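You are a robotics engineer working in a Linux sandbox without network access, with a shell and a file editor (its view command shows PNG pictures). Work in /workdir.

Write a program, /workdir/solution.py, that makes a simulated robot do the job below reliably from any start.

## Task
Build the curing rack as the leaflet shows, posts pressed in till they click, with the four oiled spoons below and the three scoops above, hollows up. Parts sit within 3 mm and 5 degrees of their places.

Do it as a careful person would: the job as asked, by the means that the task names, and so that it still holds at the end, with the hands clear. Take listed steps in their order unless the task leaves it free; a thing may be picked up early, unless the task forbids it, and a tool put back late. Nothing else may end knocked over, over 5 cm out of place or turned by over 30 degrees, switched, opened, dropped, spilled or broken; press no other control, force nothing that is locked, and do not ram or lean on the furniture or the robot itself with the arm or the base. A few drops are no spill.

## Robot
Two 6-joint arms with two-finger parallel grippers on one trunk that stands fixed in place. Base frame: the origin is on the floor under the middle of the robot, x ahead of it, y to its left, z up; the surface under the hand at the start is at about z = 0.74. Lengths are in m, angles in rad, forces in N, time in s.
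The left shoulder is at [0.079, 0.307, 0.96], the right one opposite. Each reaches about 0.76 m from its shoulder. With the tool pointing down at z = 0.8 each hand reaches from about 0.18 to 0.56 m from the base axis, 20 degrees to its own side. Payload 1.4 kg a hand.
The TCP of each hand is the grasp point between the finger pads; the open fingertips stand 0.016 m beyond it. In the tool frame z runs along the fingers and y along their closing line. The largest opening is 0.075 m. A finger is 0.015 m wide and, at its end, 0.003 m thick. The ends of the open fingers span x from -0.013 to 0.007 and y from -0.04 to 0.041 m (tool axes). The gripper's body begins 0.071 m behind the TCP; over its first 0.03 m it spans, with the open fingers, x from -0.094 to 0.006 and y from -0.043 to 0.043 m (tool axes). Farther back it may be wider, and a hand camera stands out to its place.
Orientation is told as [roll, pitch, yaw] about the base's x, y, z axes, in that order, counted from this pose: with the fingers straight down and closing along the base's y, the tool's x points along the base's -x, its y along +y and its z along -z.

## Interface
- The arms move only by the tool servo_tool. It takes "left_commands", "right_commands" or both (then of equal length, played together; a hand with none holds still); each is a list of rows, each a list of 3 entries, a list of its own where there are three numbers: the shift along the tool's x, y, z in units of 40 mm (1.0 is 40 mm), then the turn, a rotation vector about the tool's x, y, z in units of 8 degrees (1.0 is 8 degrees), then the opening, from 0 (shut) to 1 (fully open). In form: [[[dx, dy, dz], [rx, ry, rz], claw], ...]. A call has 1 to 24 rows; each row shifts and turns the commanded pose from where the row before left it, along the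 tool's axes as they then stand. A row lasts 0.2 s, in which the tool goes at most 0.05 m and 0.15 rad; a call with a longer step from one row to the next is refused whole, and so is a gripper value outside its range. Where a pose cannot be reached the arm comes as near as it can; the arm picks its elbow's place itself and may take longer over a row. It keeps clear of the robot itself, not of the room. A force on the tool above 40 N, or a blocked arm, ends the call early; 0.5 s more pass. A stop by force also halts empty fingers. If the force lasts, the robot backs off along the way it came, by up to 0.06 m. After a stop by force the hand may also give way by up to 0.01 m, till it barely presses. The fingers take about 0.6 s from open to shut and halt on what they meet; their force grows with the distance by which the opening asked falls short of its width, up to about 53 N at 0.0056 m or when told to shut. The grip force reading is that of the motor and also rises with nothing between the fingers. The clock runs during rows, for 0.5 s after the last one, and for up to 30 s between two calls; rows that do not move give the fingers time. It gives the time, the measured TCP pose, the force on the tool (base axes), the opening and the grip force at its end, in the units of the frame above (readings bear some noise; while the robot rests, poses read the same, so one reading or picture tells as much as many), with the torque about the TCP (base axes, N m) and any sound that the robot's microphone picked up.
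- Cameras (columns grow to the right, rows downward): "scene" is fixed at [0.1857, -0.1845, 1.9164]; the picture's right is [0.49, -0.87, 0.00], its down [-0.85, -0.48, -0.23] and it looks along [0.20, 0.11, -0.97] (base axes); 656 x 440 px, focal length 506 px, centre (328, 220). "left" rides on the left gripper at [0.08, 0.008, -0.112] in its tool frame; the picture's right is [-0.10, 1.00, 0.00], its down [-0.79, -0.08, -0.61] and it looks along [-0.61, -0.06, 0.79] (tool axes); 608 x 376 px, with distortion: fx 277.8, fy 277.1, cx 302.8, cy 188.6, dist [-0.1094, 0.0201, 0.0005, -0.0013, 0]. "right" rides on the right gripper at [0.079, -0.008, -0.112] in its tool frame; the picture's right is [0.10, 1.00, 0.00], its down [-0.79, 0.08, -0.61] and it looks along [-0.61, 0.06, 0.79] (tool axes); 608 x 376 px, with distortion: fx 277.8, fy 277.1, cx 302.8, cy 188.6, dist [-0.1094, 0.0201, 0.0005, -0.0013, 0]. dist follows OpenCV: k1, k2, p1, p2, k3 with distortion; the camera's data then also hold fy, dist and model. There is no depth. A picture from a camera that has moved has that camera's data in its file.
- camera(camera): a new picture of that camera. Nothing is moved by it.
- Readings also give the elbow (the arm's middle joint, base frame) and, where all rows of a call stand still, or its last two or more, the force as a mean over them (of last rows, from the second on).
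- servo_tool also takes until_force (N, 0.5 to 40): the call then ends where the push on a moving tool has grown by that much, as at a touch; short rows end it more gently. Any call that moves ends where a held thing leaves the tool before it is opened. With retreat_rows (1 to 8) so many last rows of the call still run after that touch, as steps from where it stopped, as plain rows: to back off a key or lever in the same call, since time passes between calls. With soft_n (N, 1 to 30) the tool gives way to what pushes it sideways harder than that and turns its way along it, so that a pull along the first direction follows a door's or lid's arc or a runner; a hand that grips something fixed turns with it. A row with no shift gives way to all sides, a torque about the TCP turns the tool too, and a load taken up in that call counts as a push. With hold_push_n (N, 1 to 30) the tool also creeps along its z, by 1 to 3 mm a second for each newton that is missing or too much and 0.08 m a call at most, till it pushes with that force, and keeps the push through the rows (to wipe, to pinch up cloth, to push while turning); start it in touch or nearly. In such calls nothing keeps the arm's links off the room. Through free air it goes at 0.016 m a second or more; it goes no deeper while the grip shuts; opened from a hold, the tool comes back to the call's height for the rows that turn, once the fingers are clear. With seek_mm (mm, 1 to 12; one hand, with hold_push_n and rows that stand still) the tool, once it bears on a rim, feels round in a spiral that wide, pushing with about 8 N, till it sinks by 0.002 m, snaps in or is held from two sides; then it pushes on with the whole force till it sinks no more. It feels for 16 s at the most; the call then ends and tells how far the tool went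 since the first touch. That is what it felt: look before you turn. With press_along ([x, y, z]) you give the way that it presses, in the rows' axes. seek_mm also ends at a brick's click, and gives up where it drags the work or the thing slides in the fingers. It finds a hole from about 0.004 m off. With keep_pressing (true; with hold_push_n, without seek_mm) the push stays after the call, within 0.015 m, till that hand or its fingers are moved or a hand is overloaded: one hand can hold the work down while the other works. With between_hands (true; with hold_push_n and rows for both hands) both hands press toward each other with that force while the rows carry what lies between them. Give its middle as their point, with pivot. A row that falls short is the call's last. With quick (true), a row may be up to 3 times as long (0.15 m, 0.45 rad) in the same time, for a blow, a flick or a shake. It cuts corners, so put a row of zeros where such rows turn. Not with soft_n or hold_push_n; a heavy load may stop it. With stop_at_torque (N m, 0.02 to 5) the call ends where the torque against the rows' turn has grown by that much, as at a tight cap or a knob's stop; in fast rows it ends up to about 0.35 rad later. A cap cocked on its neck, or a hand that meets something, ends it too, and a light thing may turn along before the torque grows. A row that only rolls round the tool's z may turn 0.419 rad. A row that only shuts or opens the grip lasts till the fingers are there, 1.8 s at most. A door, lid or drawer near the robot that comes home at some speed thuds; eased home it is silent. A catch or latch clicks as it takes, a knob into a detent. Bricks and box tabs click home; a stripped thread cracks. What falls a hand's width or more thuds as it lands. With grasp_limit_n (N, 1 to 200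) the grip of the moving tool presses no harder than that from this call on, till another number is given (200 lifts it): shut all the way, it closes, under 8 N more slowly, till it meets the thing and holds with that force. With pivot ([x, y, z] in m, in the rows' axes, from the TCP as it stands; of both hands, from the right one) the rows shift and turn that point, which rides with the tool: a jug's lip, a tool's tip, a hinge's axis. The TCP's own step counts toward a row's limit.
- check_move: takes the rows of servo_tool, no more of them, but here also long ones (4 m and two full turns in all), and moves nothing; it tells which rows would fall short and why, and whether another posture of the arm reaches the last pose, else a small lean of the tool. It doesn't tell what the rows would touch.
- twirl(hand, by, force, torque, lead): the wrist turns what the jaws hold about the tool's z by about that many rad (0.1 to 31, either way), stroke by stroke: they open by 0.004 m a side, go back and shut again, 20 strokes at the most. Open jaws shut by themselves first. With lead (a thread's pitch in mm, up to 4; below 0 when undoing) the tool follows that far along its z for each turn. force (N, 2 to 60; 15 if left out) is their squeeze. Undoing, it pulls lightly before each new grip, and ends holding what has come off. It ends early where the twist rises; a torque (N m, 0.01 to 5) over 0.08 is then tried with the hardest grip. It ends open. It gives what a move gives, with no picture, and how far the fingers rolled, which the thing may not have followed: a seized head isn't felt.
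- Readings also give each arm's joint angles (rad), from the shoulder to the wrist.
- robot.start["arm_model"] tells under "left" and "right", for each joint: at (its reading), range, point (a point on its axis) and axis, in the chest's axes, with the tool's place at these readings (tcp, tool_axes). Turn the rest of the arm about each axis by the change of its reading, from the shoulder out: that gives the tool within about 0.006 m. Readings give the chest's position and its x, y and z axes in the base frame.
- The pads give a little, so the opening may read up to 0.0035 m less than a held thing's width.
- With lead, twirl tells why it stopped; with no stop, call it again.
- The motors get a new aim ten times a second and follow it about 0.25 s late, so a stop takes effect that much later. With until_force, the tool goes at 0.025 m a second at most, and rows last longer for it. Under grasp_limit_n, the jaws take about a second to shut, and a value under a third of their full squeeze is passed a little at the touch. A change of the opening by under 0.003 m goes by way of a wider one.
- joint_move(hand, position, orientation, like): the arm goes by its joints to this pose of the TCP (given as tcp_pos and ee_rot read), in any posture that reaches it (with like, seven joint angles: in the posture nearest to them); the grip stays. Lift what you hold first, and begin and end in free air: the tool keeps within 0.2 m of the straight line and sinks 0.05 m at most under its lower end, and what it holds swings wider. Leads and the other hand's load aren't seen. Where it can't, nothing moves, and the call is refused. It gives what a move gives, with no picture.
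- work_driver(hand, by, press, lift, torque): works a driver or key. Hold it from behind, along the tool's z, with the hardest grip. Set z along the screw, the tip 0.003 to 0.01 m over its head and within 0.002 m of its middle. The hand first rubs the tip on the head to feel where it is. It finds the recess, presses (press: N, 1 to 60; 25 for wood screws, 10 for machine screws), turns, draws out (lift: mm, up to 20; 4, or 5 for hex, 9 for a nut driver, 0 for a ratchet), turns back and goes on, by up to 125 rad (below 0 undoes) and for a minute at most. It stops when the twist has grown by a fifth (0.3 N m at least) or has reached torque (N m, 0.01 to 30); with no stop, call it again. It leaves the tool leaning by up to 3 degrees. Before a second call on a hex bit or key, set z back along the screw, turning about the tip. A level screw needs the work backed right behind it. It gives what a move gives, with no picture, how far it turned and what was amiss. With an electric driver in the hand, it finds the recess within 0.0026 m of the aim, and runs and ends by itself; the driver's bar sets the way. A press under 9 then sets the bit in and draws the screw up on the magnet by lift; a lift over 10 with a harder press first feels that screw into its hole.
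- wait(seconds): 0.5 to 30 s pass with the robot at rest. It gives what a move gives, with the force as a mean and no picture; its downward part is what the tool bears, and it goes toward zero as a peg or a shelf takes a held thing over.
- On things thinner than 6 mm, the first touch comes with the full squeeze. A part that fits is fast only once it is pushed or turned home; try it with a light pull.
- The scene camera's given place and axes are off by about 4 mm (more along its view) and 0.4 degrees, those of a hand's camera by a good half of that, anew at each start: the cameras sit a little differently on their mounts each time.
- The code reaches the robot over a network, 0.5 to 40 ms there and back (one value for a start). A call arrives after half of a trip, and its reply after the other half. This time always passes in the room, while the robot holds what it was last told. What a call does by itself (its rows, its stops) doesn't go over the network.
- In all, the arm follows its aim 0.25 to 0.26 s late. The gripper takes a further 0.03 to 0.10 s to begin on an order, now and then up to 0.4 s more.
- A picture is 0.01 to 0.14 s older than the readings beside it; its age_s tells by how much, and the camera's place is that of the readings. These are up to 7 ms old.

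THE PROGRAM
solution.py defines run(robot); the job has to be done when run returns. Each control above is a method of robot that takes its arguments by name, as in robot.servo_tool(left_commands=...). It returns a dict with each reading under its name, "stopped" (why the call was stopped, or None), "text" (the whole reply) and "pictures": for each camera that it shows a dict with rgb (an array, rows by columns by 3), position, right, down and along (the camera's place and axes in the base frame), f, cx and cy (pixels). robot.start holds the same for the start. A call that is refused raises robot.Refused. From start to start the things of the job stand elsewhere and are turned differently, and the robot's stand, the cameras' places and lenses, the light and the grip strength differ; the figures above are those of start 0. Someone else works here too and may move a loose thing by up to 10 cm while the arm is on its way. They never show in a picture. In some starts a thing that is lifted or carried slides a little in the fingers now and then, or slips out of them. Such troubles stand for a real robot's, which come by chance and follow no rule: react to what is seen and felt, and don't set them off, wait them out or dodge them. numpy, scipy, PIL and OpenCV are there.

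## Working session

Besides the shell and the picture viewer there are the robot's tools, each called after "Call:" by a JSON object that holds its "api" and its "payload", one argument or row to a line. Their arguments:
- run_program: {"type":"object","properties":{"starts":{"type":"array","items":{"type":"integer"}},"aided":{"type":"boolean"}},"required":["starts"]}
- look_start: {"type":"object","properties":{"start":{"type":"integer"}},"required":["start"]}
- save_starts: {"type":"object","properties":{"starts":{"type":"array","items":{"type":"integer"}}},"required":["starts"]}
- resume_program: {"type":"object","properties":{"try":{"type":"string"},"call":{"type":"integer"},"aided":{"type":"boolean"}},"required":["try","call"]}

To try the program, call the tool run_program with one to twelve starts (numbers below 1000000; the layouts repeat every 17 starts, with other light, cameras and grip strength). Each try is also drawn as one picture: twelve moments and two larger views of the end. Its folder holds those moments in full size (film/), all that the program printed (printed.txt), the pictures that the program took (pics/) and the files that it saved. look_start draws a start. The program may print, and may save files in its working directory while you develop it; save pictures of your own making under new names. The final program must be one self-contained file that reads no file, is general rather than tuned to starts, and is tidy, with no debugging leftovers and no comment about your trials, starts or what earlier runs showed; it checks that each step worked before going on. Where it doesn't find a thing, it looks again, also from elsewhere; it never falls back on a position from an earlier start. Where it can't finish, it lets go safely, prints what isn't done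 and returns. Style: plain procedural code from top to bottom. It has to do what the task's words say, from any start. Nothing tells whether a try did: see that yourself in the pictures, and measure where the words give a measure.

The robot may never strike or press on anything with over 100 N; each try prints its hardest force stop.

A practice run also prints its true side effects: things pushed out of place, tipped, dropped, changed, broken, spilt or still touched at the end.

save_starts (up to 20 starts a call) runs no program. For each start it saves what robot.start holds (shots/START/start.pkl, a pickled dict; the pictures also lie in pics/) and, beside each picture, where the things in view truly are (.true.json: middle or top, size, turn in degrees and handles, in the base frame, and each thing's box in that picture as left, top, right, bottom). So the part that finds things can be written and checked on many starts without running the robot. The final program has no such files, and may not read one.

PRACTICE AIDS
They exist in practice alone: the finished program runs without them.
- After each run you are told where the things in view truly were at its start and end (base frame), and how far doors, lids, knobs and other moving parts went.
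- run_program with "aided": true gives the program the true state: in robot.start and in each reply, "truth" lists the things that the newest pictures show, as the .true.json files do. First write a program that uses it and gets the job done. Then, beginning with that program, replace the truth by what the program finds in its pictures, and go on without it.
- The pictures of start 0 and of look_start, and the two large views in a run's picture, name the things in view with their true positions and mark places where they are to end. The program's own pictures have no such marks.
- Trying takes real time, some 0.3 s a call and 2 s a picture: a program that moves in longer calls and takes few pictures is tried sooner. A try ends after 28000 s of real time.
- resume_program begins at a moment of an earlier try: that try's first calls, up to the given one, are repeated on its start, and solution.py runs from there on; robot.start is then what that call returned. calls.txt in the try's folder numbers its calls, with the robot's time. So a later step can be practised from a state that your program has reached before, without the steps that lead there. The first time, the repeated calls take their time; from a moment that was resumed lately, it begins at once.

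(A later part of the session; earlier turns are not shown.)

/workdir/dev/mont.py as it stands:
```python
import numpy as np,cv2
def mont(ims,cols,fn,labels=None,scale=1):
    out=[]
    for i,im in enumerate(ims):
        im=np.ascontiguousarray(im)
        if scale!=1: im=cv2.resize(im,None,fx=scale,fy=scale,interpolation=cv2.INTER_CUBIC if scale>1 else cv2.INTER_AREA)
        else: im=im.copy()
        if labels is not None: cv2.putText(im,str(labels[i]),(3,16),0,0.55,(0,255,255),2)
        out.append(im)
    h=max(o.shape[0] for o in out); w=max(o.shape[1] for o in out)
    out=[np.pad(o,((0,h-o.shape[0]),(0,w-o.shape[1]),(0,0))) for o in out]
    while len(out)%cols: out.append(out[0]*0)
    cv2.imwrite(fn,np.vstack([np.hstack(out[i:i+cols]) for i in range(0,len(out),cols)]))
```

View /workdir/v/a.png

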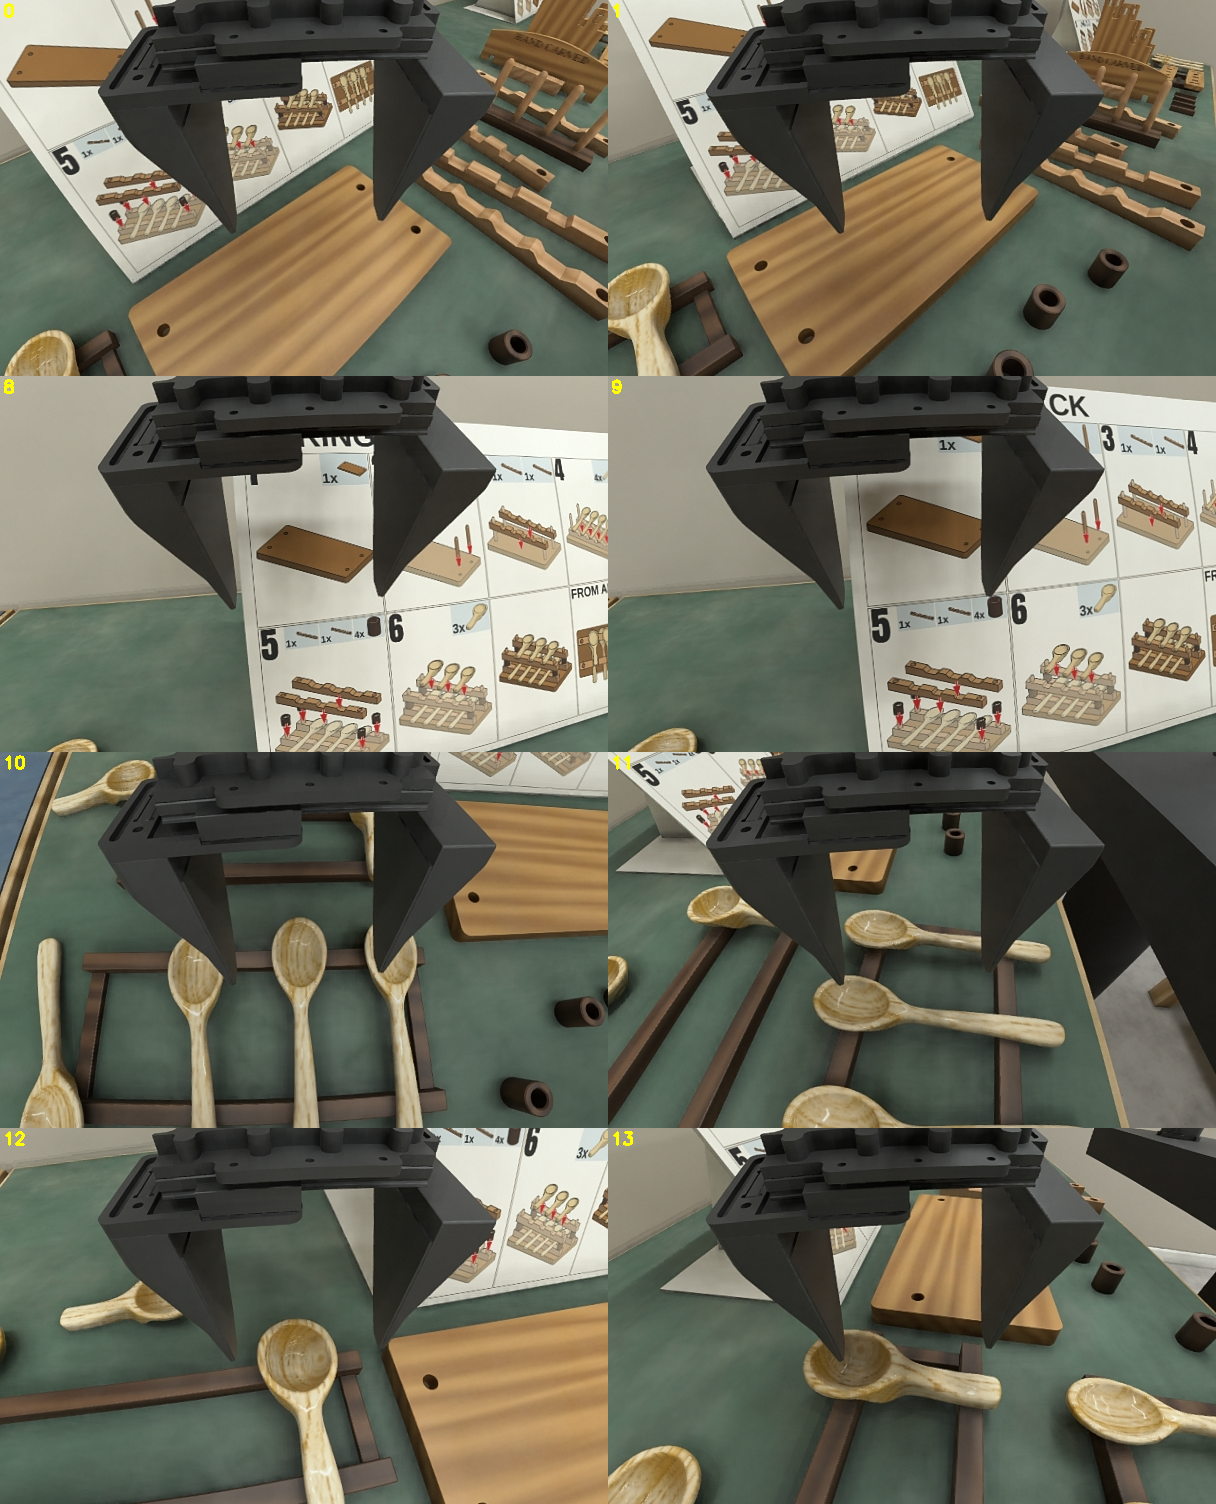

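View /workdir/v/b.png

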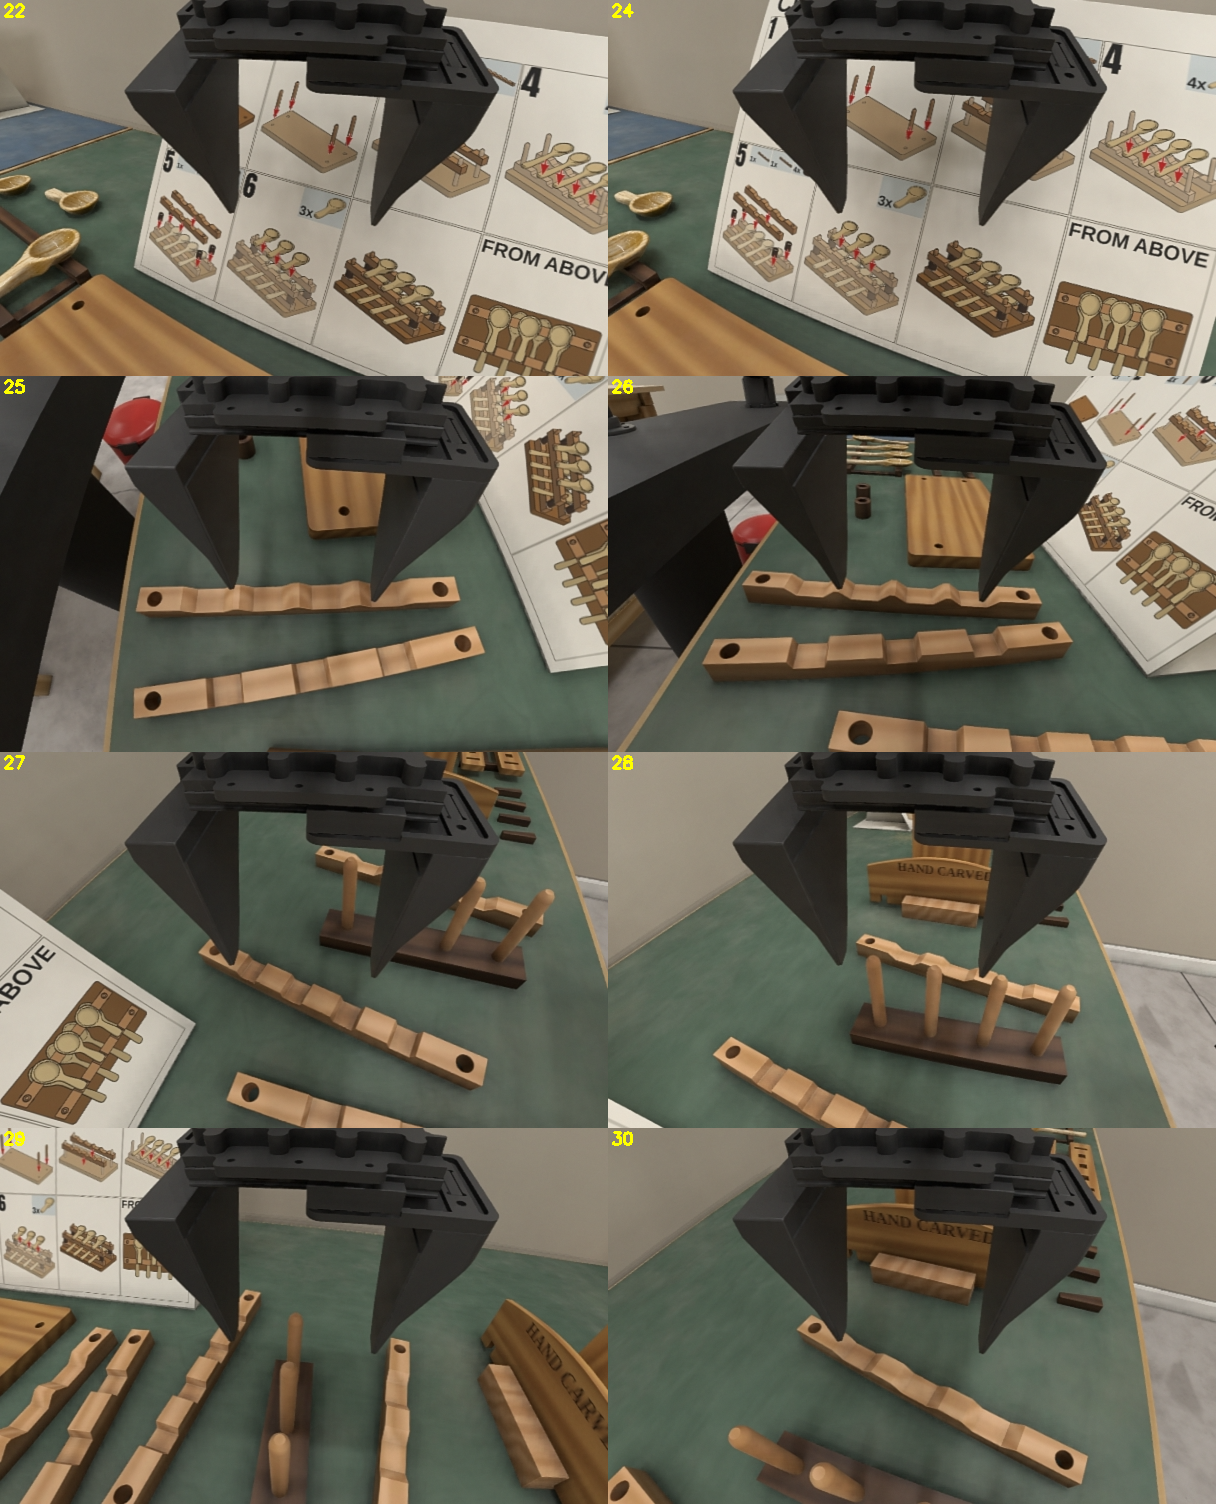

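```bash
cd /workdir; python3 -c "
import sys; sys.path.insert(0,'dev')
from mont import *
import pickle
L=pickle.load(open('runs/004_start1/log.pkl','rb'))
g=lambda i:L[i]['pic']['rgb'][::-1,::-1,::-1]
mont([g(24)[226:376,280:608],g(27)[200:376,0:328],g(28)[170:340,200:528],g(26)[170:376,80:480][:, :328]],1,'v/a.png',scale=3)
mont([g(24)[226:376,280:608],g(27)[200:376,0:200],g(24)[80:230,400:608],g(28)[170:340,220:490]],2,'v/a.png',scale=3)
"
```

```text
(no output)
```

View /workdir/v/a.png

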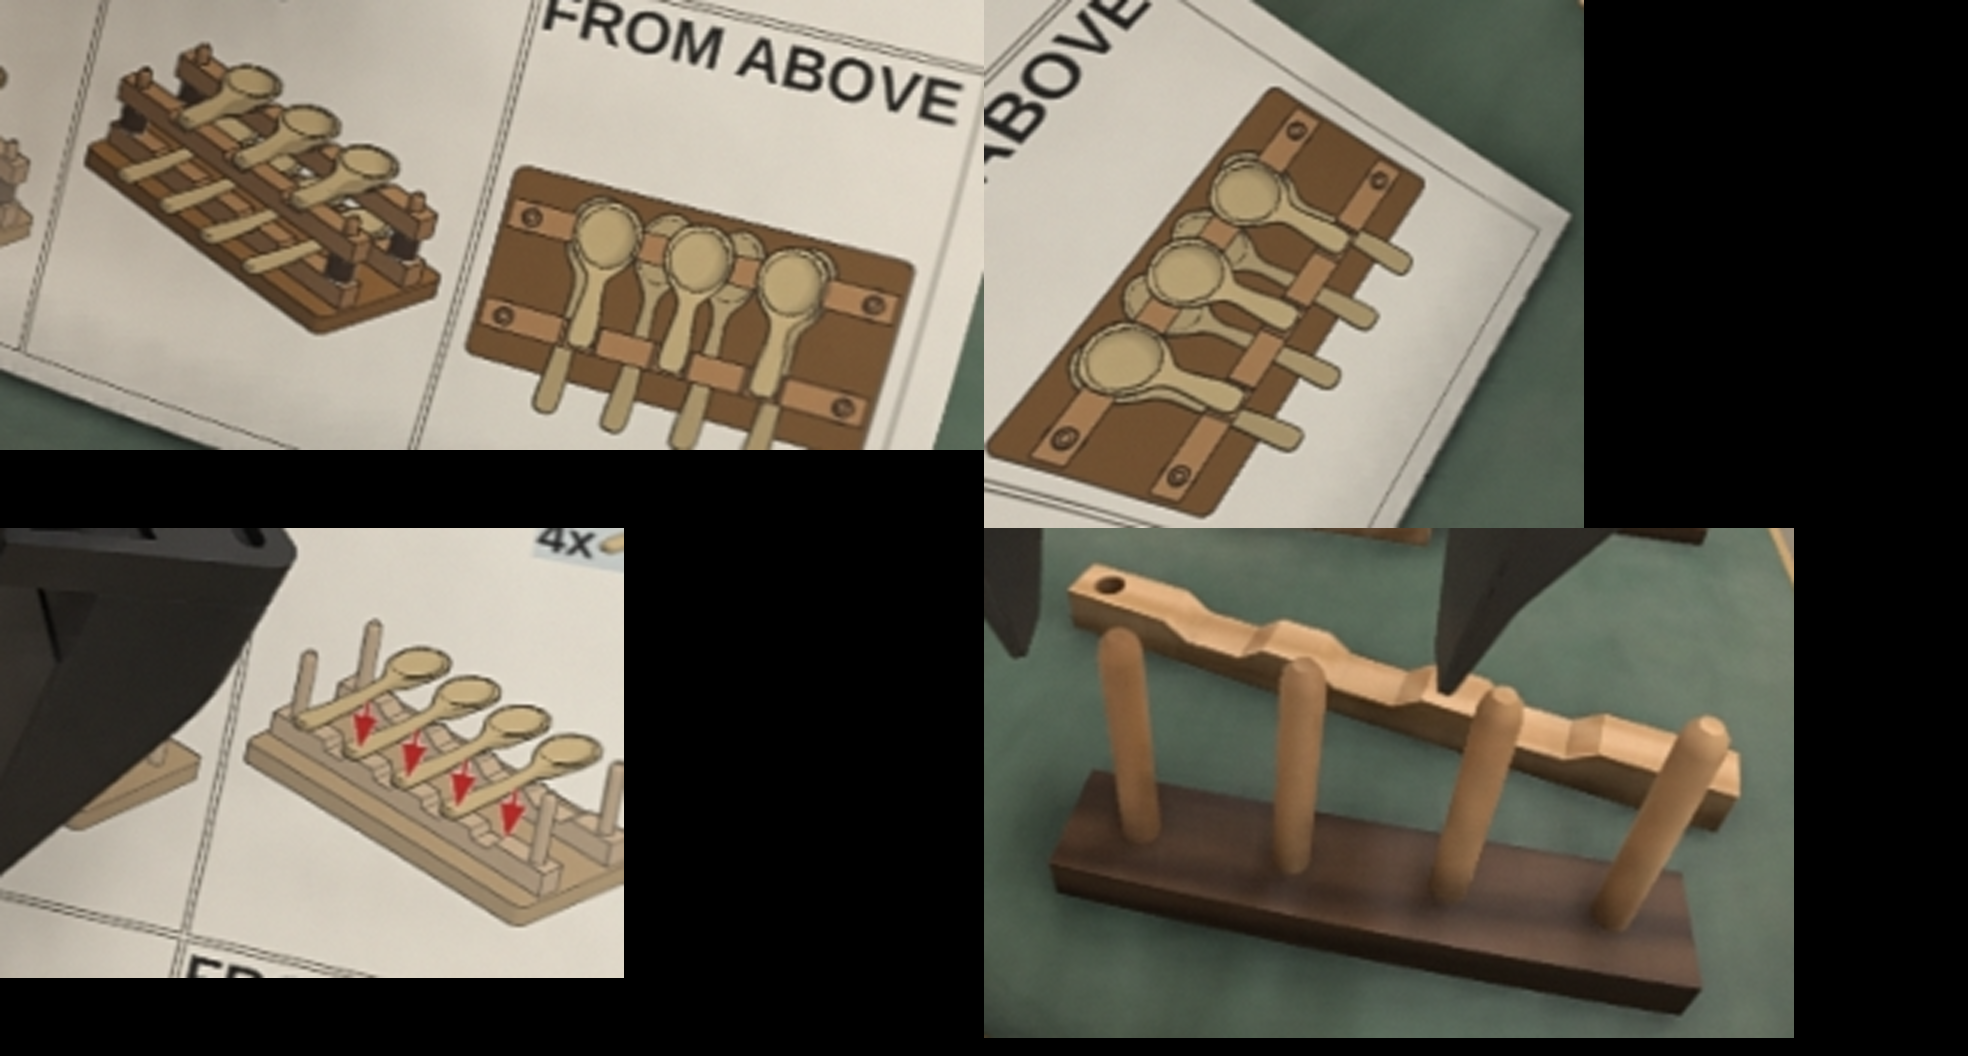

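```bash
cd /workdir; cat > dev/geo.py <<'EOF'
import numpy as np,cv2
def Kof(p): return np.array([[p['f'],0,p['cx']],[0,p.get('fy',p['f']),p['cy']],[0,0,1.]])
def dist(p): return np.array(p.get('dist',np.zeros(5)),float)
def undist(p,uv): return cv2.undistortPoints(np.array(uv,float).reshape(-1,1,2),Kof(p),dist(p)).reshape(-1,2)
def proj_cam(p,X):
    x=X[...,0]/X[...,2]; y=X[...,1]/X[...,2]; k1,k2,p1,p2,k3=dist(p)
    r=x*x+y*y; s=1+r*(k1+r*(k2+r*k3))
    xd=x*s+2*p1*x*y+p2*(r+2*x*x); yd=y*s+p1*(r+2*y*y)+2*p2*x*y
    return np.stack([p['f']*xd+p['cx'],p.get('fy',p['f'])*yd+p['cy']],-1)
def camR(p):
    R=np.array([p['right'],p['down'],p['along']]).T
    u,_,v=np.linalg.svd(R); return u@v
EOF
python3 -c "
import sys; sys.path.insert(0,'dev')
from mont import *; from geo import *
import pickle
from scipy.optimize import least_squares
from scipy.ndimage import map_coordinates
outs=[]
L=pickle.load(open('runs/004_start1/log.pkl','rb'))
p=L[27]['pic']
# corners in montage px
c=np.array([[1272,84],[1428,178],[1210,522],[982,452]],float)
c=(c-[984,0]+0.5)/3-0.5+[0,200]; c=np.array([607,375])-c
M=np.array([[142,75],[142,-75],[-142,-75],[-142,75]],float)
def rect(p,c):
    n=undist(p,c)
    H=cv2.getPerspectiveTransform(M.astype('f4'),n.astype('f4'))
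    g=cv2.GaussianBlur(p['rgb'].astype('f4').mean(2),(0,0),0.6)
    def P(H,xy):
        q=np.concatenate([xy,np.ones(xy.shape[:-1]+(1,))],-1)@H.T
        return proj_cam(p,q/q[...,2:])
    for it in range(5):
        pts=[];nr=[]
        for x in np.linspace(-130,130,40):
            pts.append([x,75]);nr.append([0,1])
            if abs(x)>95: pts.append([x,-75]);nr.append([0,-1])
        for y in np.linspace(-62,62,20):
            pts+=[[142,y],[-142,y]];nr+=[[1,0],[-1,0]]
        pts=np.array(pts,float);nr=np.array(nr,float)
        t=np.arange(-5,5.01,0.1)
        uv=P(H,pts[:,None]+nr[:,None]*t[None,:,None])
        v=map_coordinates(g,[uv[...,1],uv[...,0]],order=3)
        d=t[np.argmax(np.gradient(v,axis=1),1)]
        obs=undist(p,P(H,pts+nr*(d[:,None]-0.6)))
        def res(h):
            Hi=np.linalg.inv(np.append(h,1).reshape(3,3)); q=np.c_[obs,np.ones(len(obs))]@Hi.T; q=q[:,:2]/q[:,2:]
            return ((q-pts)*nr).sum(1)
        r=least_squares(res,(H/H[2,2]).ravel()[:8],x_scale='jac',loss='soft_l1',f_scale=0.3); H=np.append(r.x,1).reshape(3,3)
    X,Y=np.meshgrid(np.arange(-150,150,0.2),np.arange(85,-125,-0.2))
    uv=P(H,np.stack([X,Y],-1)).astype('f4')
    im=cv2.remap(p['rgb'][:,:,::-1],uv[...,0],uv[...,1],cv2.INTER_CUBIC)
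    for x in range(-150,150,10):
        cv2.line(im,((x+150)*5,0),((x+150)*5,15),(255,0,0),1); cv2.putText(im,str(x),((x+150)*5-12,28),0,0.4,(255,0,0),1)
    for y in range(80,-125,-10):
        cv2.line(im,(0,(85-y)*5),(15,(85-y)*5),(255,0,0),1); cv2.putText(im,str(y),(17,(85-y)*5+4),0,0.4,(255,0,0),1)
    return im
cv2.imwrite('v/a.png',rect(p,c))
"
```

```text
(no output)
```

View /workdir/v/a.png

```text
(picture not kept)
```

```bash
cd /workdir
cat > dev/bfit.py <<'EOF'
import numpy as np,cv2,pickle,sys
from geo import *
from scipy.ndimage import map_coordinates
from scipy.optimize import least_squares
from scipy.spatial.transform import Rotation as Rot
def board_pts(hr=0.006):
    P=[];N=[];K=[]
    for x in np.linspace(-.13,.13,40):
        for s in(1,-1): P.append([x,s*.075,0]);N.append([0,s,0]);K.append(0)
    for y in np.linspace(-.063,.063,20):
        for s in(1,-1): P.append([s*.142,y,0]);N.append([s,0,0]);K.append(0)
    P=np.array(P);N=np.array(N,float)
    return P,N
def holes(p):
    im=cv2.GaussianBlur(p['rgb'].astype('f4'),(0,0),0.7)
    return im
def feat(p):
    im=cv2.GaussianBlur(p['rgb'].astype('f4'),(0,0),0.7)+4
    return (im[...,0]-im[...,1])/(im[...,0]+im[...,1]), im
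def fit(p,Rb,tb,verbose=False):
    # pose of the board's top in the camera frame
    Rc=camR(p); R=Rc.T@Rb; t=Rc.T@(tb-p['position'])
    ch,im=feat(p); lin=im[...,0]-im[...,1]
    grey=(np.abs(ch)<0.035)&(im.max(2)<110)&(im[...,2]>im[...,1]*0.93)
    P0,N0=board_pts()
    H=np.array([[a*.122,b*.039,0] for a in(1,-1) for b in(1,-1)])
    for rng in [40,25,15,8,5,3,3]:
        cpos=-R.T@t
        P=P0.copy(); front=((cpos-P)*N0).sum(1)>0
        P[front,2]=-0.018
        uv=proj_cam(p,P@R.T+t); T=np.cross(N0,[0,0,1.])
        tv=proj_cam(p,(P+T*1e-3)@R.T+t)-uv; n=np.c_[tv[:,1],-tv[:,0]]; n/=np.linalg.norm(n,axis=1)[:,None]
        nv=proj_cam(p,(P+N0*1e-3)@R.T+t)-uv; n*=np.sign((n*nv).sum(1))[:,None]
        s=np.arange(-rng-2,rng+2.01,0.25)
        q=uv[:,None]+n[:,None]*s[None,:,None]
        v=map_coordinates(lin,[q[...,1],q[...,0]],order=1,cval=np.nan)
        c=map_coordinates(ch,[q[...,1],q[...,0]],order=1,cval=np.nan)
        g=v[:,:-8]-v[:,8:]; ok=(c[:,:-16]>0.08)&(c[:,16:]<-0.06)
        g=np.where(ok,np.nan_to_num(g[:,4:-4]),0)
        k=g.argmax(1); good=g.max(1)>5
        obs=uv+n*s[8:-8][k][:,None]
        hu=proj_cam(p,H@R.T+t); ho=[];hi=[]
        if rng<=8:
          for i,(u,vv) in enumerate(hu):
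            r=16; u0,v0=int(u),int(vv)
            if u0<r or v0<r or u0>607-r or v0>375-r: continue
            w=im[v0-r:v0+r+1,u0-r:u0+r+1,0]; m=w<0.6*np.median(w)
            if not m.any() or m[0].any() or m[-1].any() or m[:,0].any() or m[:,-1].any(): continue
            ys,xs=np.nonzero(m); ho.append([xs.mean()+u0-r,ys.mean()+v0-r]); hi.append(i)
        def res(x):
            R2=Rot.from_rotvec(x[:3]).as_matrix()@R; t2=t+x[3:]
            e=((proj_cam(p,P@R2.T+t2)-obs)*n).sum(1)[good]
            if hi: e=np.r_[e,3*(proj_cam(p,H[hi]@R2.T+t2)-ho).ravel()]
            return np.r_[e,x[:3]*(rng*10),x[3:]*rng*30]
        r=least_squares(res,np.zeros(6),loss='cauchy',f_scale=max(0.7,rng/5),x_scale=[.01]*3+[.003]*3)
        R=Rot.from_rotvec(r.x[:3]).as_matrix()@R; t=t+r.x[3:]
    vis=p['rgb'][:,:,::-1].copy()
    for u in proj_cam(p,P@R.T+t): cv2.circle(vis,tuple(np.round(u).astype(int).tolist()),1,(0,0,255),-1)
    for u in proj_cam(p,H@R.T+t): cv2.circle(vis,tuple(np.round(u).astype(int).tolist()),1,(0,255,255),-1)
    return R,t,good.sum(),len(hi),np.median(np.abs(r.fun[:-6])),vis
if __name__=='__main__':
    from mont import mont
    out={}
    for run in['004_start1','004_start18']:
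        L=pickle.load(open(f'/workdir/runs/{run}/log.pkl','rb')); V=[]
        Rb=Rot.from_euler('z',89,degrees=True).as_matrix(); tb=np.array([.446,.019,.758])
        for i,l in enumerate(L):
            if l['tag']!='board': continue
            p=l['pic'];R,t,ng,nh,e,vis=fit(p,Rb,tb);V.append(vis)
            Rc=Rb@R.T; c=tb-Rc@t; Rr=camR(p)
            tcp=np.array(l['read'][l['cam']+'_tcp_pos']); tt=c+Rc@Rr.T@(tcp-p['position'])
            Rt=Rot.from_euler('xyz',l['read'][l['cam']+'_ee_rot']).as_matrix()@np.diag([-1.,1,-1])
            dr=Rot.from_matrix(Rc@Rr.T).as_rotvec(degrees=True)
            print(l['cam'],ng,nh,round(e,2),'dcam',np.round((c-p['position'])*1e3,1),'dtcp',np.round((tt-tcp)*1e3,1),'drot',np.round(dr,2),'tool',np.round(Rt.T@dr,2),l['read'][l['cam']+'_joint angles'])
            out[run,i]=(Rc,c)
        mont(V,4,f'/workdir/v/{run}.png',scale=0.6)
    pickle.dump(out,open('/workdir/dev/bf.pkl','wb'))
EOF
cd dev; python3 bfit.py
```

```text
left 84 1 0.03 dcam [ 1.4  2.3 -3.4] dtcp [ 1.7 -1.7 -1. ] drot [-2.38  0.01  0.41] tool [ 1.89 -1.43 -0.47] [0.616, 1.018, 0.0, 0.639, 1.452, 1.569, -0.035]
left 90 2 0.2 dcam [-1.4  1.8 -0.4] dtcp [-2.2 -0.6  1.1] drot [-1.6   0.52  0.03] tool [ 1.5  -0.64 -0.42] [0.611, 0.473, 0.0, 1.726, 0.691, 1.543, -0.086]
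left 80 1 0.17 dcam [ 2.4  3.9 -3.1] dtcp [ 2.8 -0.5 -0.5] drot [-2.61  0.11  0.58] tool [ 2.03 -1.65 -0.56] [0.634, 1.155, 0.0, 0.454, 1.532, 1.559, -0.087]
left 102 1 0.22 dcam [0.9 4.2 0.3] dtcp [ 0.2  1.5 -0.2] drot [-1.87  0.43  0.24] tool [ 1.82  0.42 -0.53] [0.674, 0.73, 0.0, 1.258, 1.033, 1.681, 0.654]
left 74 0 0.13 dcam [-1.2  1.1 -4. ] dtcp [-0.7 -2.6 -0.1] drot [-2.29  0.16  0.42] tool [ 0.56 -2.19 -0.57] [0.579, 0.724, 0.0, 1.253, 1.023, 1.461, -0.768]
left 73 1 0.06 dcam [-1.1  3.5  1. ] dtcp [-2.7 -0.   1.3] drot [-1.56  0.64 -0.98] tool [ 1.95 -0.04  0.06] [0.759, 0.182, 0.0, 2.121, 0.368, 1.733, 0.309]
left 70 0 0.08 dcam [ 0.7  1.7 -4.5] dtcp [ 1.4 -2.3 -1.4] drot [-2.4  -0.05  0.52] tool [ 1.25 -2.02 -0.63] [0.653, 1.157, 0.0, 0.648, 1.288, 1.581, -0.335]
left 78 1 0.06 dcam [ 1.8  3.7 -3. ] dtcp [ 1.8 -0.4 -1.1] drot [-2.23  0.07  0.2 ] tool [ 1.91 -1.15 -0.17] [0.62, 1.253, 0.0, 0.485, 1.421, 1.571, 0.047]
right 56 1 0.26 dcam [2.2 3.3 2.6] dtcp [4.6 6.8 5.8] drot [ 1.13 -1.97  1.24] tool [ 0.28 -2.24 -1.27] [0.677, 1.063, 0.0, 0.532, 1.518, 1.562, 0.016]
right 81 2 0.23 dcam [-8.7 -6.1 -3. ] dtcp [-9.1 -6.3 -3.6] drot [-1.26 -0.83  1.27] tool [ 1.12  0.19 -1.6 ] [0.682, 0.555, 0.0, 1.618, 0.714, 1.559, -0.019]
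right 49 0 0.17 dcam [ 9.4 -1.   8.8] dtcp [12.8  5.6 15.1] drot [ 2.83 -2.79  1.38] tool [-0.42 -3.96 -1.34] [0.689, 1.204, 0.0, 0.382, 1.489, 1.571, -0.021]
right 77 1 0.24 dcam [-7.6 -3.3 -3.6] dtcp [-5.2  0.  -0.8] drot [ 0.25 -1.62  1.73] tool [-0.44 -1.67 -1.64] [0.733, 0.843, 0.0, 1.049, 1.154, 1.682, 0.695]
right 49 0 0.27 dcam [ 31.3 -10.6   0.7] dtcp [ 18.3 -10.   -0.3] drot [0.15 6.18 1.56] tool [-6.24  1.22 -0.47] [0.653, 0.82, 0.0, 1.1, 1.065, 1.477, -0.682]
right 59 1 0.24 dcam [-4.5 -5.8 -5.1] dtcp [-4.4 -1.9 -1. ] drot [ 0.14 -2.07  1.97] tool [-0.33 -1.95 -2.07] [0.833, 0.269, 0.0, 1.993, 0.419, 1.766, 0.375]
right 54 0 0.25 dcam [14.4  1.6 11.3] dtcp [14.8  6.5 15.2] drot [ 2.16 -1.12  1.2 ] tool [-0.45 -2.44 -1.09] [0.71, 1.311, 0.0, 0.333, 1.412, 1.581, -0.237]
right 60 0 0.24 dcam [ 39.  -14.2  15.4] dtcp [24.8 -9.2 13.7] drot [2.04 6.4  1.57] tool [-6.4   2.2  -1.33] [0.707, 1.318, 0.0, 0.321, 1.457, 1.58, -0.22]
left 85 1 0.24 dcam [-2.4 -0.1 -2.4] dtcp [-2.5 -4.7  0.2] drot [-2.77  0.5   0.74] tool [ 2.42 -1.42 -0.79] [0.639, 0.948, 0.0, 0.785, 1.389, 1.571, -0.066]
left 90 2 0.04 dcam [-6.3  0.1  0.4] dtcp [-7.3 -2.3  1.6] drot [-1.67  0.77  0.11] tool [ 1.68 -0.49 -0.58] [0.613, 0.473, 0.0, 1.719, 0.681, 1.557, -0.086]
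left 81 1 0.25 dcam [ 2.5  1.7 -0.2] dtcp [ 2.7 -3.7  3.1] drot [-3.28  0.38  0.76] tool [ 2.68 -1.89 -0.84] [0.639, 1.147, 0.0, 0.471, 1.492, 1.566, -0.086]
left 95 1 0.06 dcam [-2.3  0.9  2.1] dtcp [-3.6 -2.3  1.2] drot [-2.04  0.78  0.25] tool [ 2.02  0.74 -0.49] [0.667, 0.728, 0.0, 1.274, 1.059, 1.672, 0.639]
left 77 0 0.03 dcam [-6.3 -0.6 -3.7] dtcp [-5.7 -4.1  0.2] drot [-2.27  0.26  0.58] tool [ 0.64 -2.13 -0.78] [0.585, 0.73, 0.0, 1.234, 1.021, 1.468, -0.749]
left 69 1 0.23 dcam [-5.5 -2.1  2.4] dtcp [-6.8 -4.7  2.5] drot [-1.64  0.79 -0.44] tool [ 1.81  0.06 -0.46] [0.756, 0.18, 0.0, 2.124, 0.375, 1.73, 0.3]
left 70 0 0.19 dcam [-4.4 -1.2 -3.5] dtcp [-3.5 -5.1 -0.2] drot [-2.44  0.05  0.77] tool [ 1.35 -1.98 -0.9 ] [0.649, 1.136, 0.0, 0.675, 1.271, 1.581, -0.335]
left 78 1 0.19 dcam [-0.9  1.1 -0.7] dtcp [-1.7 -3.5  0.9] drot [-2.42  0.53  0.2 ] tool [ 2.32 -0.87 -0.13] [0.62, 1.25, 0.0, 0.51, 1.41, 1.573, 0.047]
right 16 1 0.1 dcam [-7.3  9.4  6.7] dtcp [-2.  11.  10.7] drot [ 0.26 -3.41  1.05] tool [ 1.87 -2.83 -1.14] [0.677, 1.061, 0.0, 0.538, 1.513, 1.56, 0.01]
right 28 2 0.12 dcam [-7.7  0.   3.1] dtcp [-6.1  0.6  5. ] drot [-0.6  -2.06  1.07] tool [ 1.43 -1.18 -1.52] [0.686, 0.553, 0.0, 1.632, 0.679, 1.566, -0.014]
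right 22 0 0.31 dcam [ 1.8  4.5 12.5] dtcp [ 7.4  9.6 19.6] drot [ 2.11 -3.96  1.21] tool [ 0.84 -4.39 -1.29] [0.689, 1.208, 0.0, 0.363, 1.477, 1.569, -0.017]
right 23 2 0.18 dcam [-9.2  2.   0.2] dtcp [-5.8  4.   3.5] drot [-0.29 -2.03  1.59] tool [ 0.19 -2.1  -1.52] [0.731, 0.845, 0.0, 1.052, 1.187, 1.682, 0.689]
right 21 0 0.22 dcam [ 2.1  4.5 11. ] dtcp [0.8 2.6 8.8] drot [-1.34 -0.42  1.18] tool [ 0.5   1.18 -1.31] [0.651, 0.824, 0.0, 1.086, 1.084, 1.475, -0.675]
right 14 1 0.22 dcam [-11.9   3.6   6.2] dtcp [-11.3   4.8   8.6] drot [-1.3  -1.95  1.3 ] tool [ 1.11 -1.25 -2.1 ] [0.831, 0.271, 0.0, 2.005, 0.398, 1.765, 0.36]
right 14 0 0.04 dcam [11.3 10.8 21.1] dtcp [13.4 12.1 23. ] drot [ 0.5  -1.4   0.37] tool [ 0.82 -1.23 -0.41] [0.705, 1.328, 0.0, 0.288, 1.426, 1.576, -0.253]
right 24 0 0.09 dcam [ 2.3 -1.3  6.3] dtcp [0.8 0.2 6.8] drot [ 0.1  -0.47  1.81] tool [ 0.22 -0.39 -1.82] [0.705, 1.333, 0.0, 0.276, 1.471, 1.576, -0.257]
```

View /workdir/v/004_start18.png

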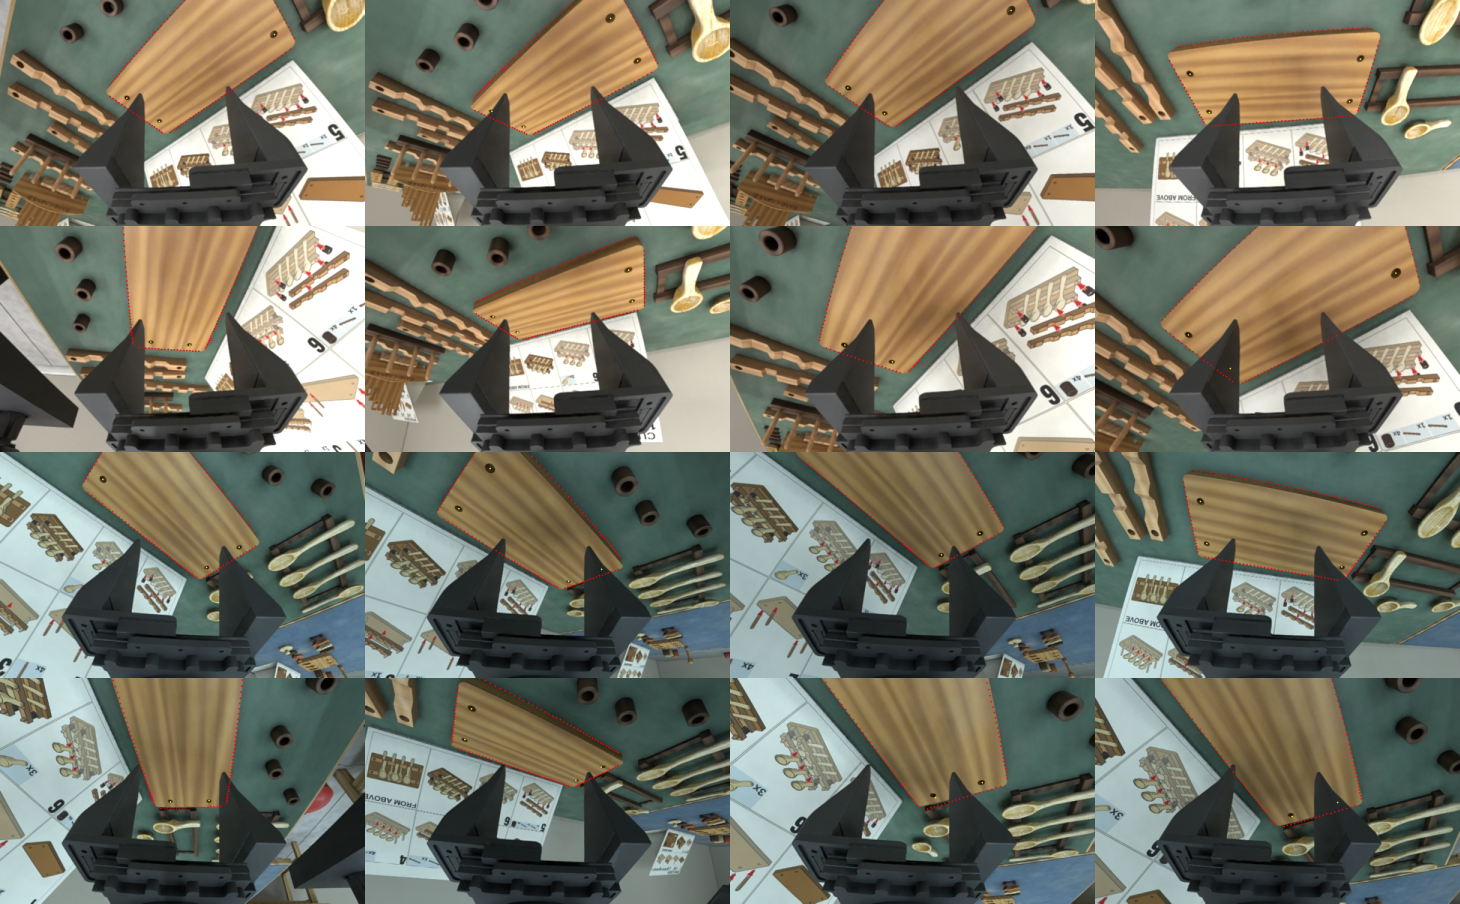

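```bash
cd /workdir; python3 -c "
import pickle,numpy as np
from scipy.spatial.transform import Rotation as Rot
np.set_printoptions(precision=4,suppress=True)
for st in [0,7]:
  s=pickle.load(open(f'shots/{st}/start.pkl','rb'))
  for h in ['left','right']:
    m=s['arm_model'][h]; q=np.array([0,0,0,0,0,np.pi/2,0])
    R=np.eye(3);t=np.zeros(3)
    print(h)
    for i in range(7):
        a=np.array(m['axis'][i]);p=np.array(m['point'][i])
        if st==0 or i>4: print(i,R@p+t,R@a)
        if not a.any(): continue
        Ri=Rot.from_rotvec(a/np.linalg.norm(a)*(q[i]-m['at'][i])).as_matrix()
        t=R@(p-Ri@p)+t; R=R@Ri
    print('tcp',R@m['tcp']+t); print((R@np.array(m['tool_axes']).T).T)
"

```

```text
left
0 [ 0.06    0.3    -0.0409] [ 0.  0. -1.]
1 [0.08 0.3  0.  ] [-0.  1.  0.]
2 [0.08 0.3  0.  ] [0. 0. 0.]
3 [0.08   0.2999 0.264 ] [-0.  1. -0.]
4 [0.02  0.3   0.509] [-0.  1. -0.]
5 [-0.0196  0.3     0.5829] [-1.  0.  0.]
6 [0.0199 0.3    0.6183] [-0. -0. -1.]
tcp [0.0639 0.3    0.7493]
[[ 1.      0.     -0.0001]
 [ 0.0001  1.     -0.    ]
 [ 0.      0.      1.    ]]
right
0 [ 0.06   -0.3    -0.0409] [0. 0. 1.]
1 [ 0.08 -0.3   0.  ] [0. 1. 0.]
2 [ 0.08 -0.3   0.  ] [0. 0. 0.]
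3 [ 0.08  -0.3    0.264] [0. 1. 0.]
4 [ 0.02   -0.2999  0.5089] [0. 1. 0.]
5 [-0.0195 -0.3     0.5829] [ 0.9999  0.     -0.0001]
6 [ 0.0199 -0.3     0.6182] [0. 0. 1.]
tcp [ 0.0639 -0.3     0.7492]
[[ 1.      0.0001 -0.0001]
 [-0.0001  1.      0.0001]
 [ 0.      0.      1.    ]]
left
5 [-0.0195  0.2999  0.5829] [-1.     -0.     -0.0001]
6 [0.02   0.3    0.6183] [ 0.      0.0001 -1.    ]
tcp [0.064  0.3    0.7492]
[[ 1.      0.0001  0.0001]
 [-0.0001  1.      0.0001]
 [-0.     -0.0001  1.    ]]
right
5 [-0.0195 -0.3     0.5829] [1.     0.0001 0.0002]
6 [ 0.0201 -0.3     0.6183] [-0.0002 -0.0001  1.    ]
tcp [ 0.064  -0.3     0.7492]
[[ 1.     -0.      0.0002]
 [-0.0001  1.      0.0001]
 [-0.0002 -0.0001  1.    ]]
```

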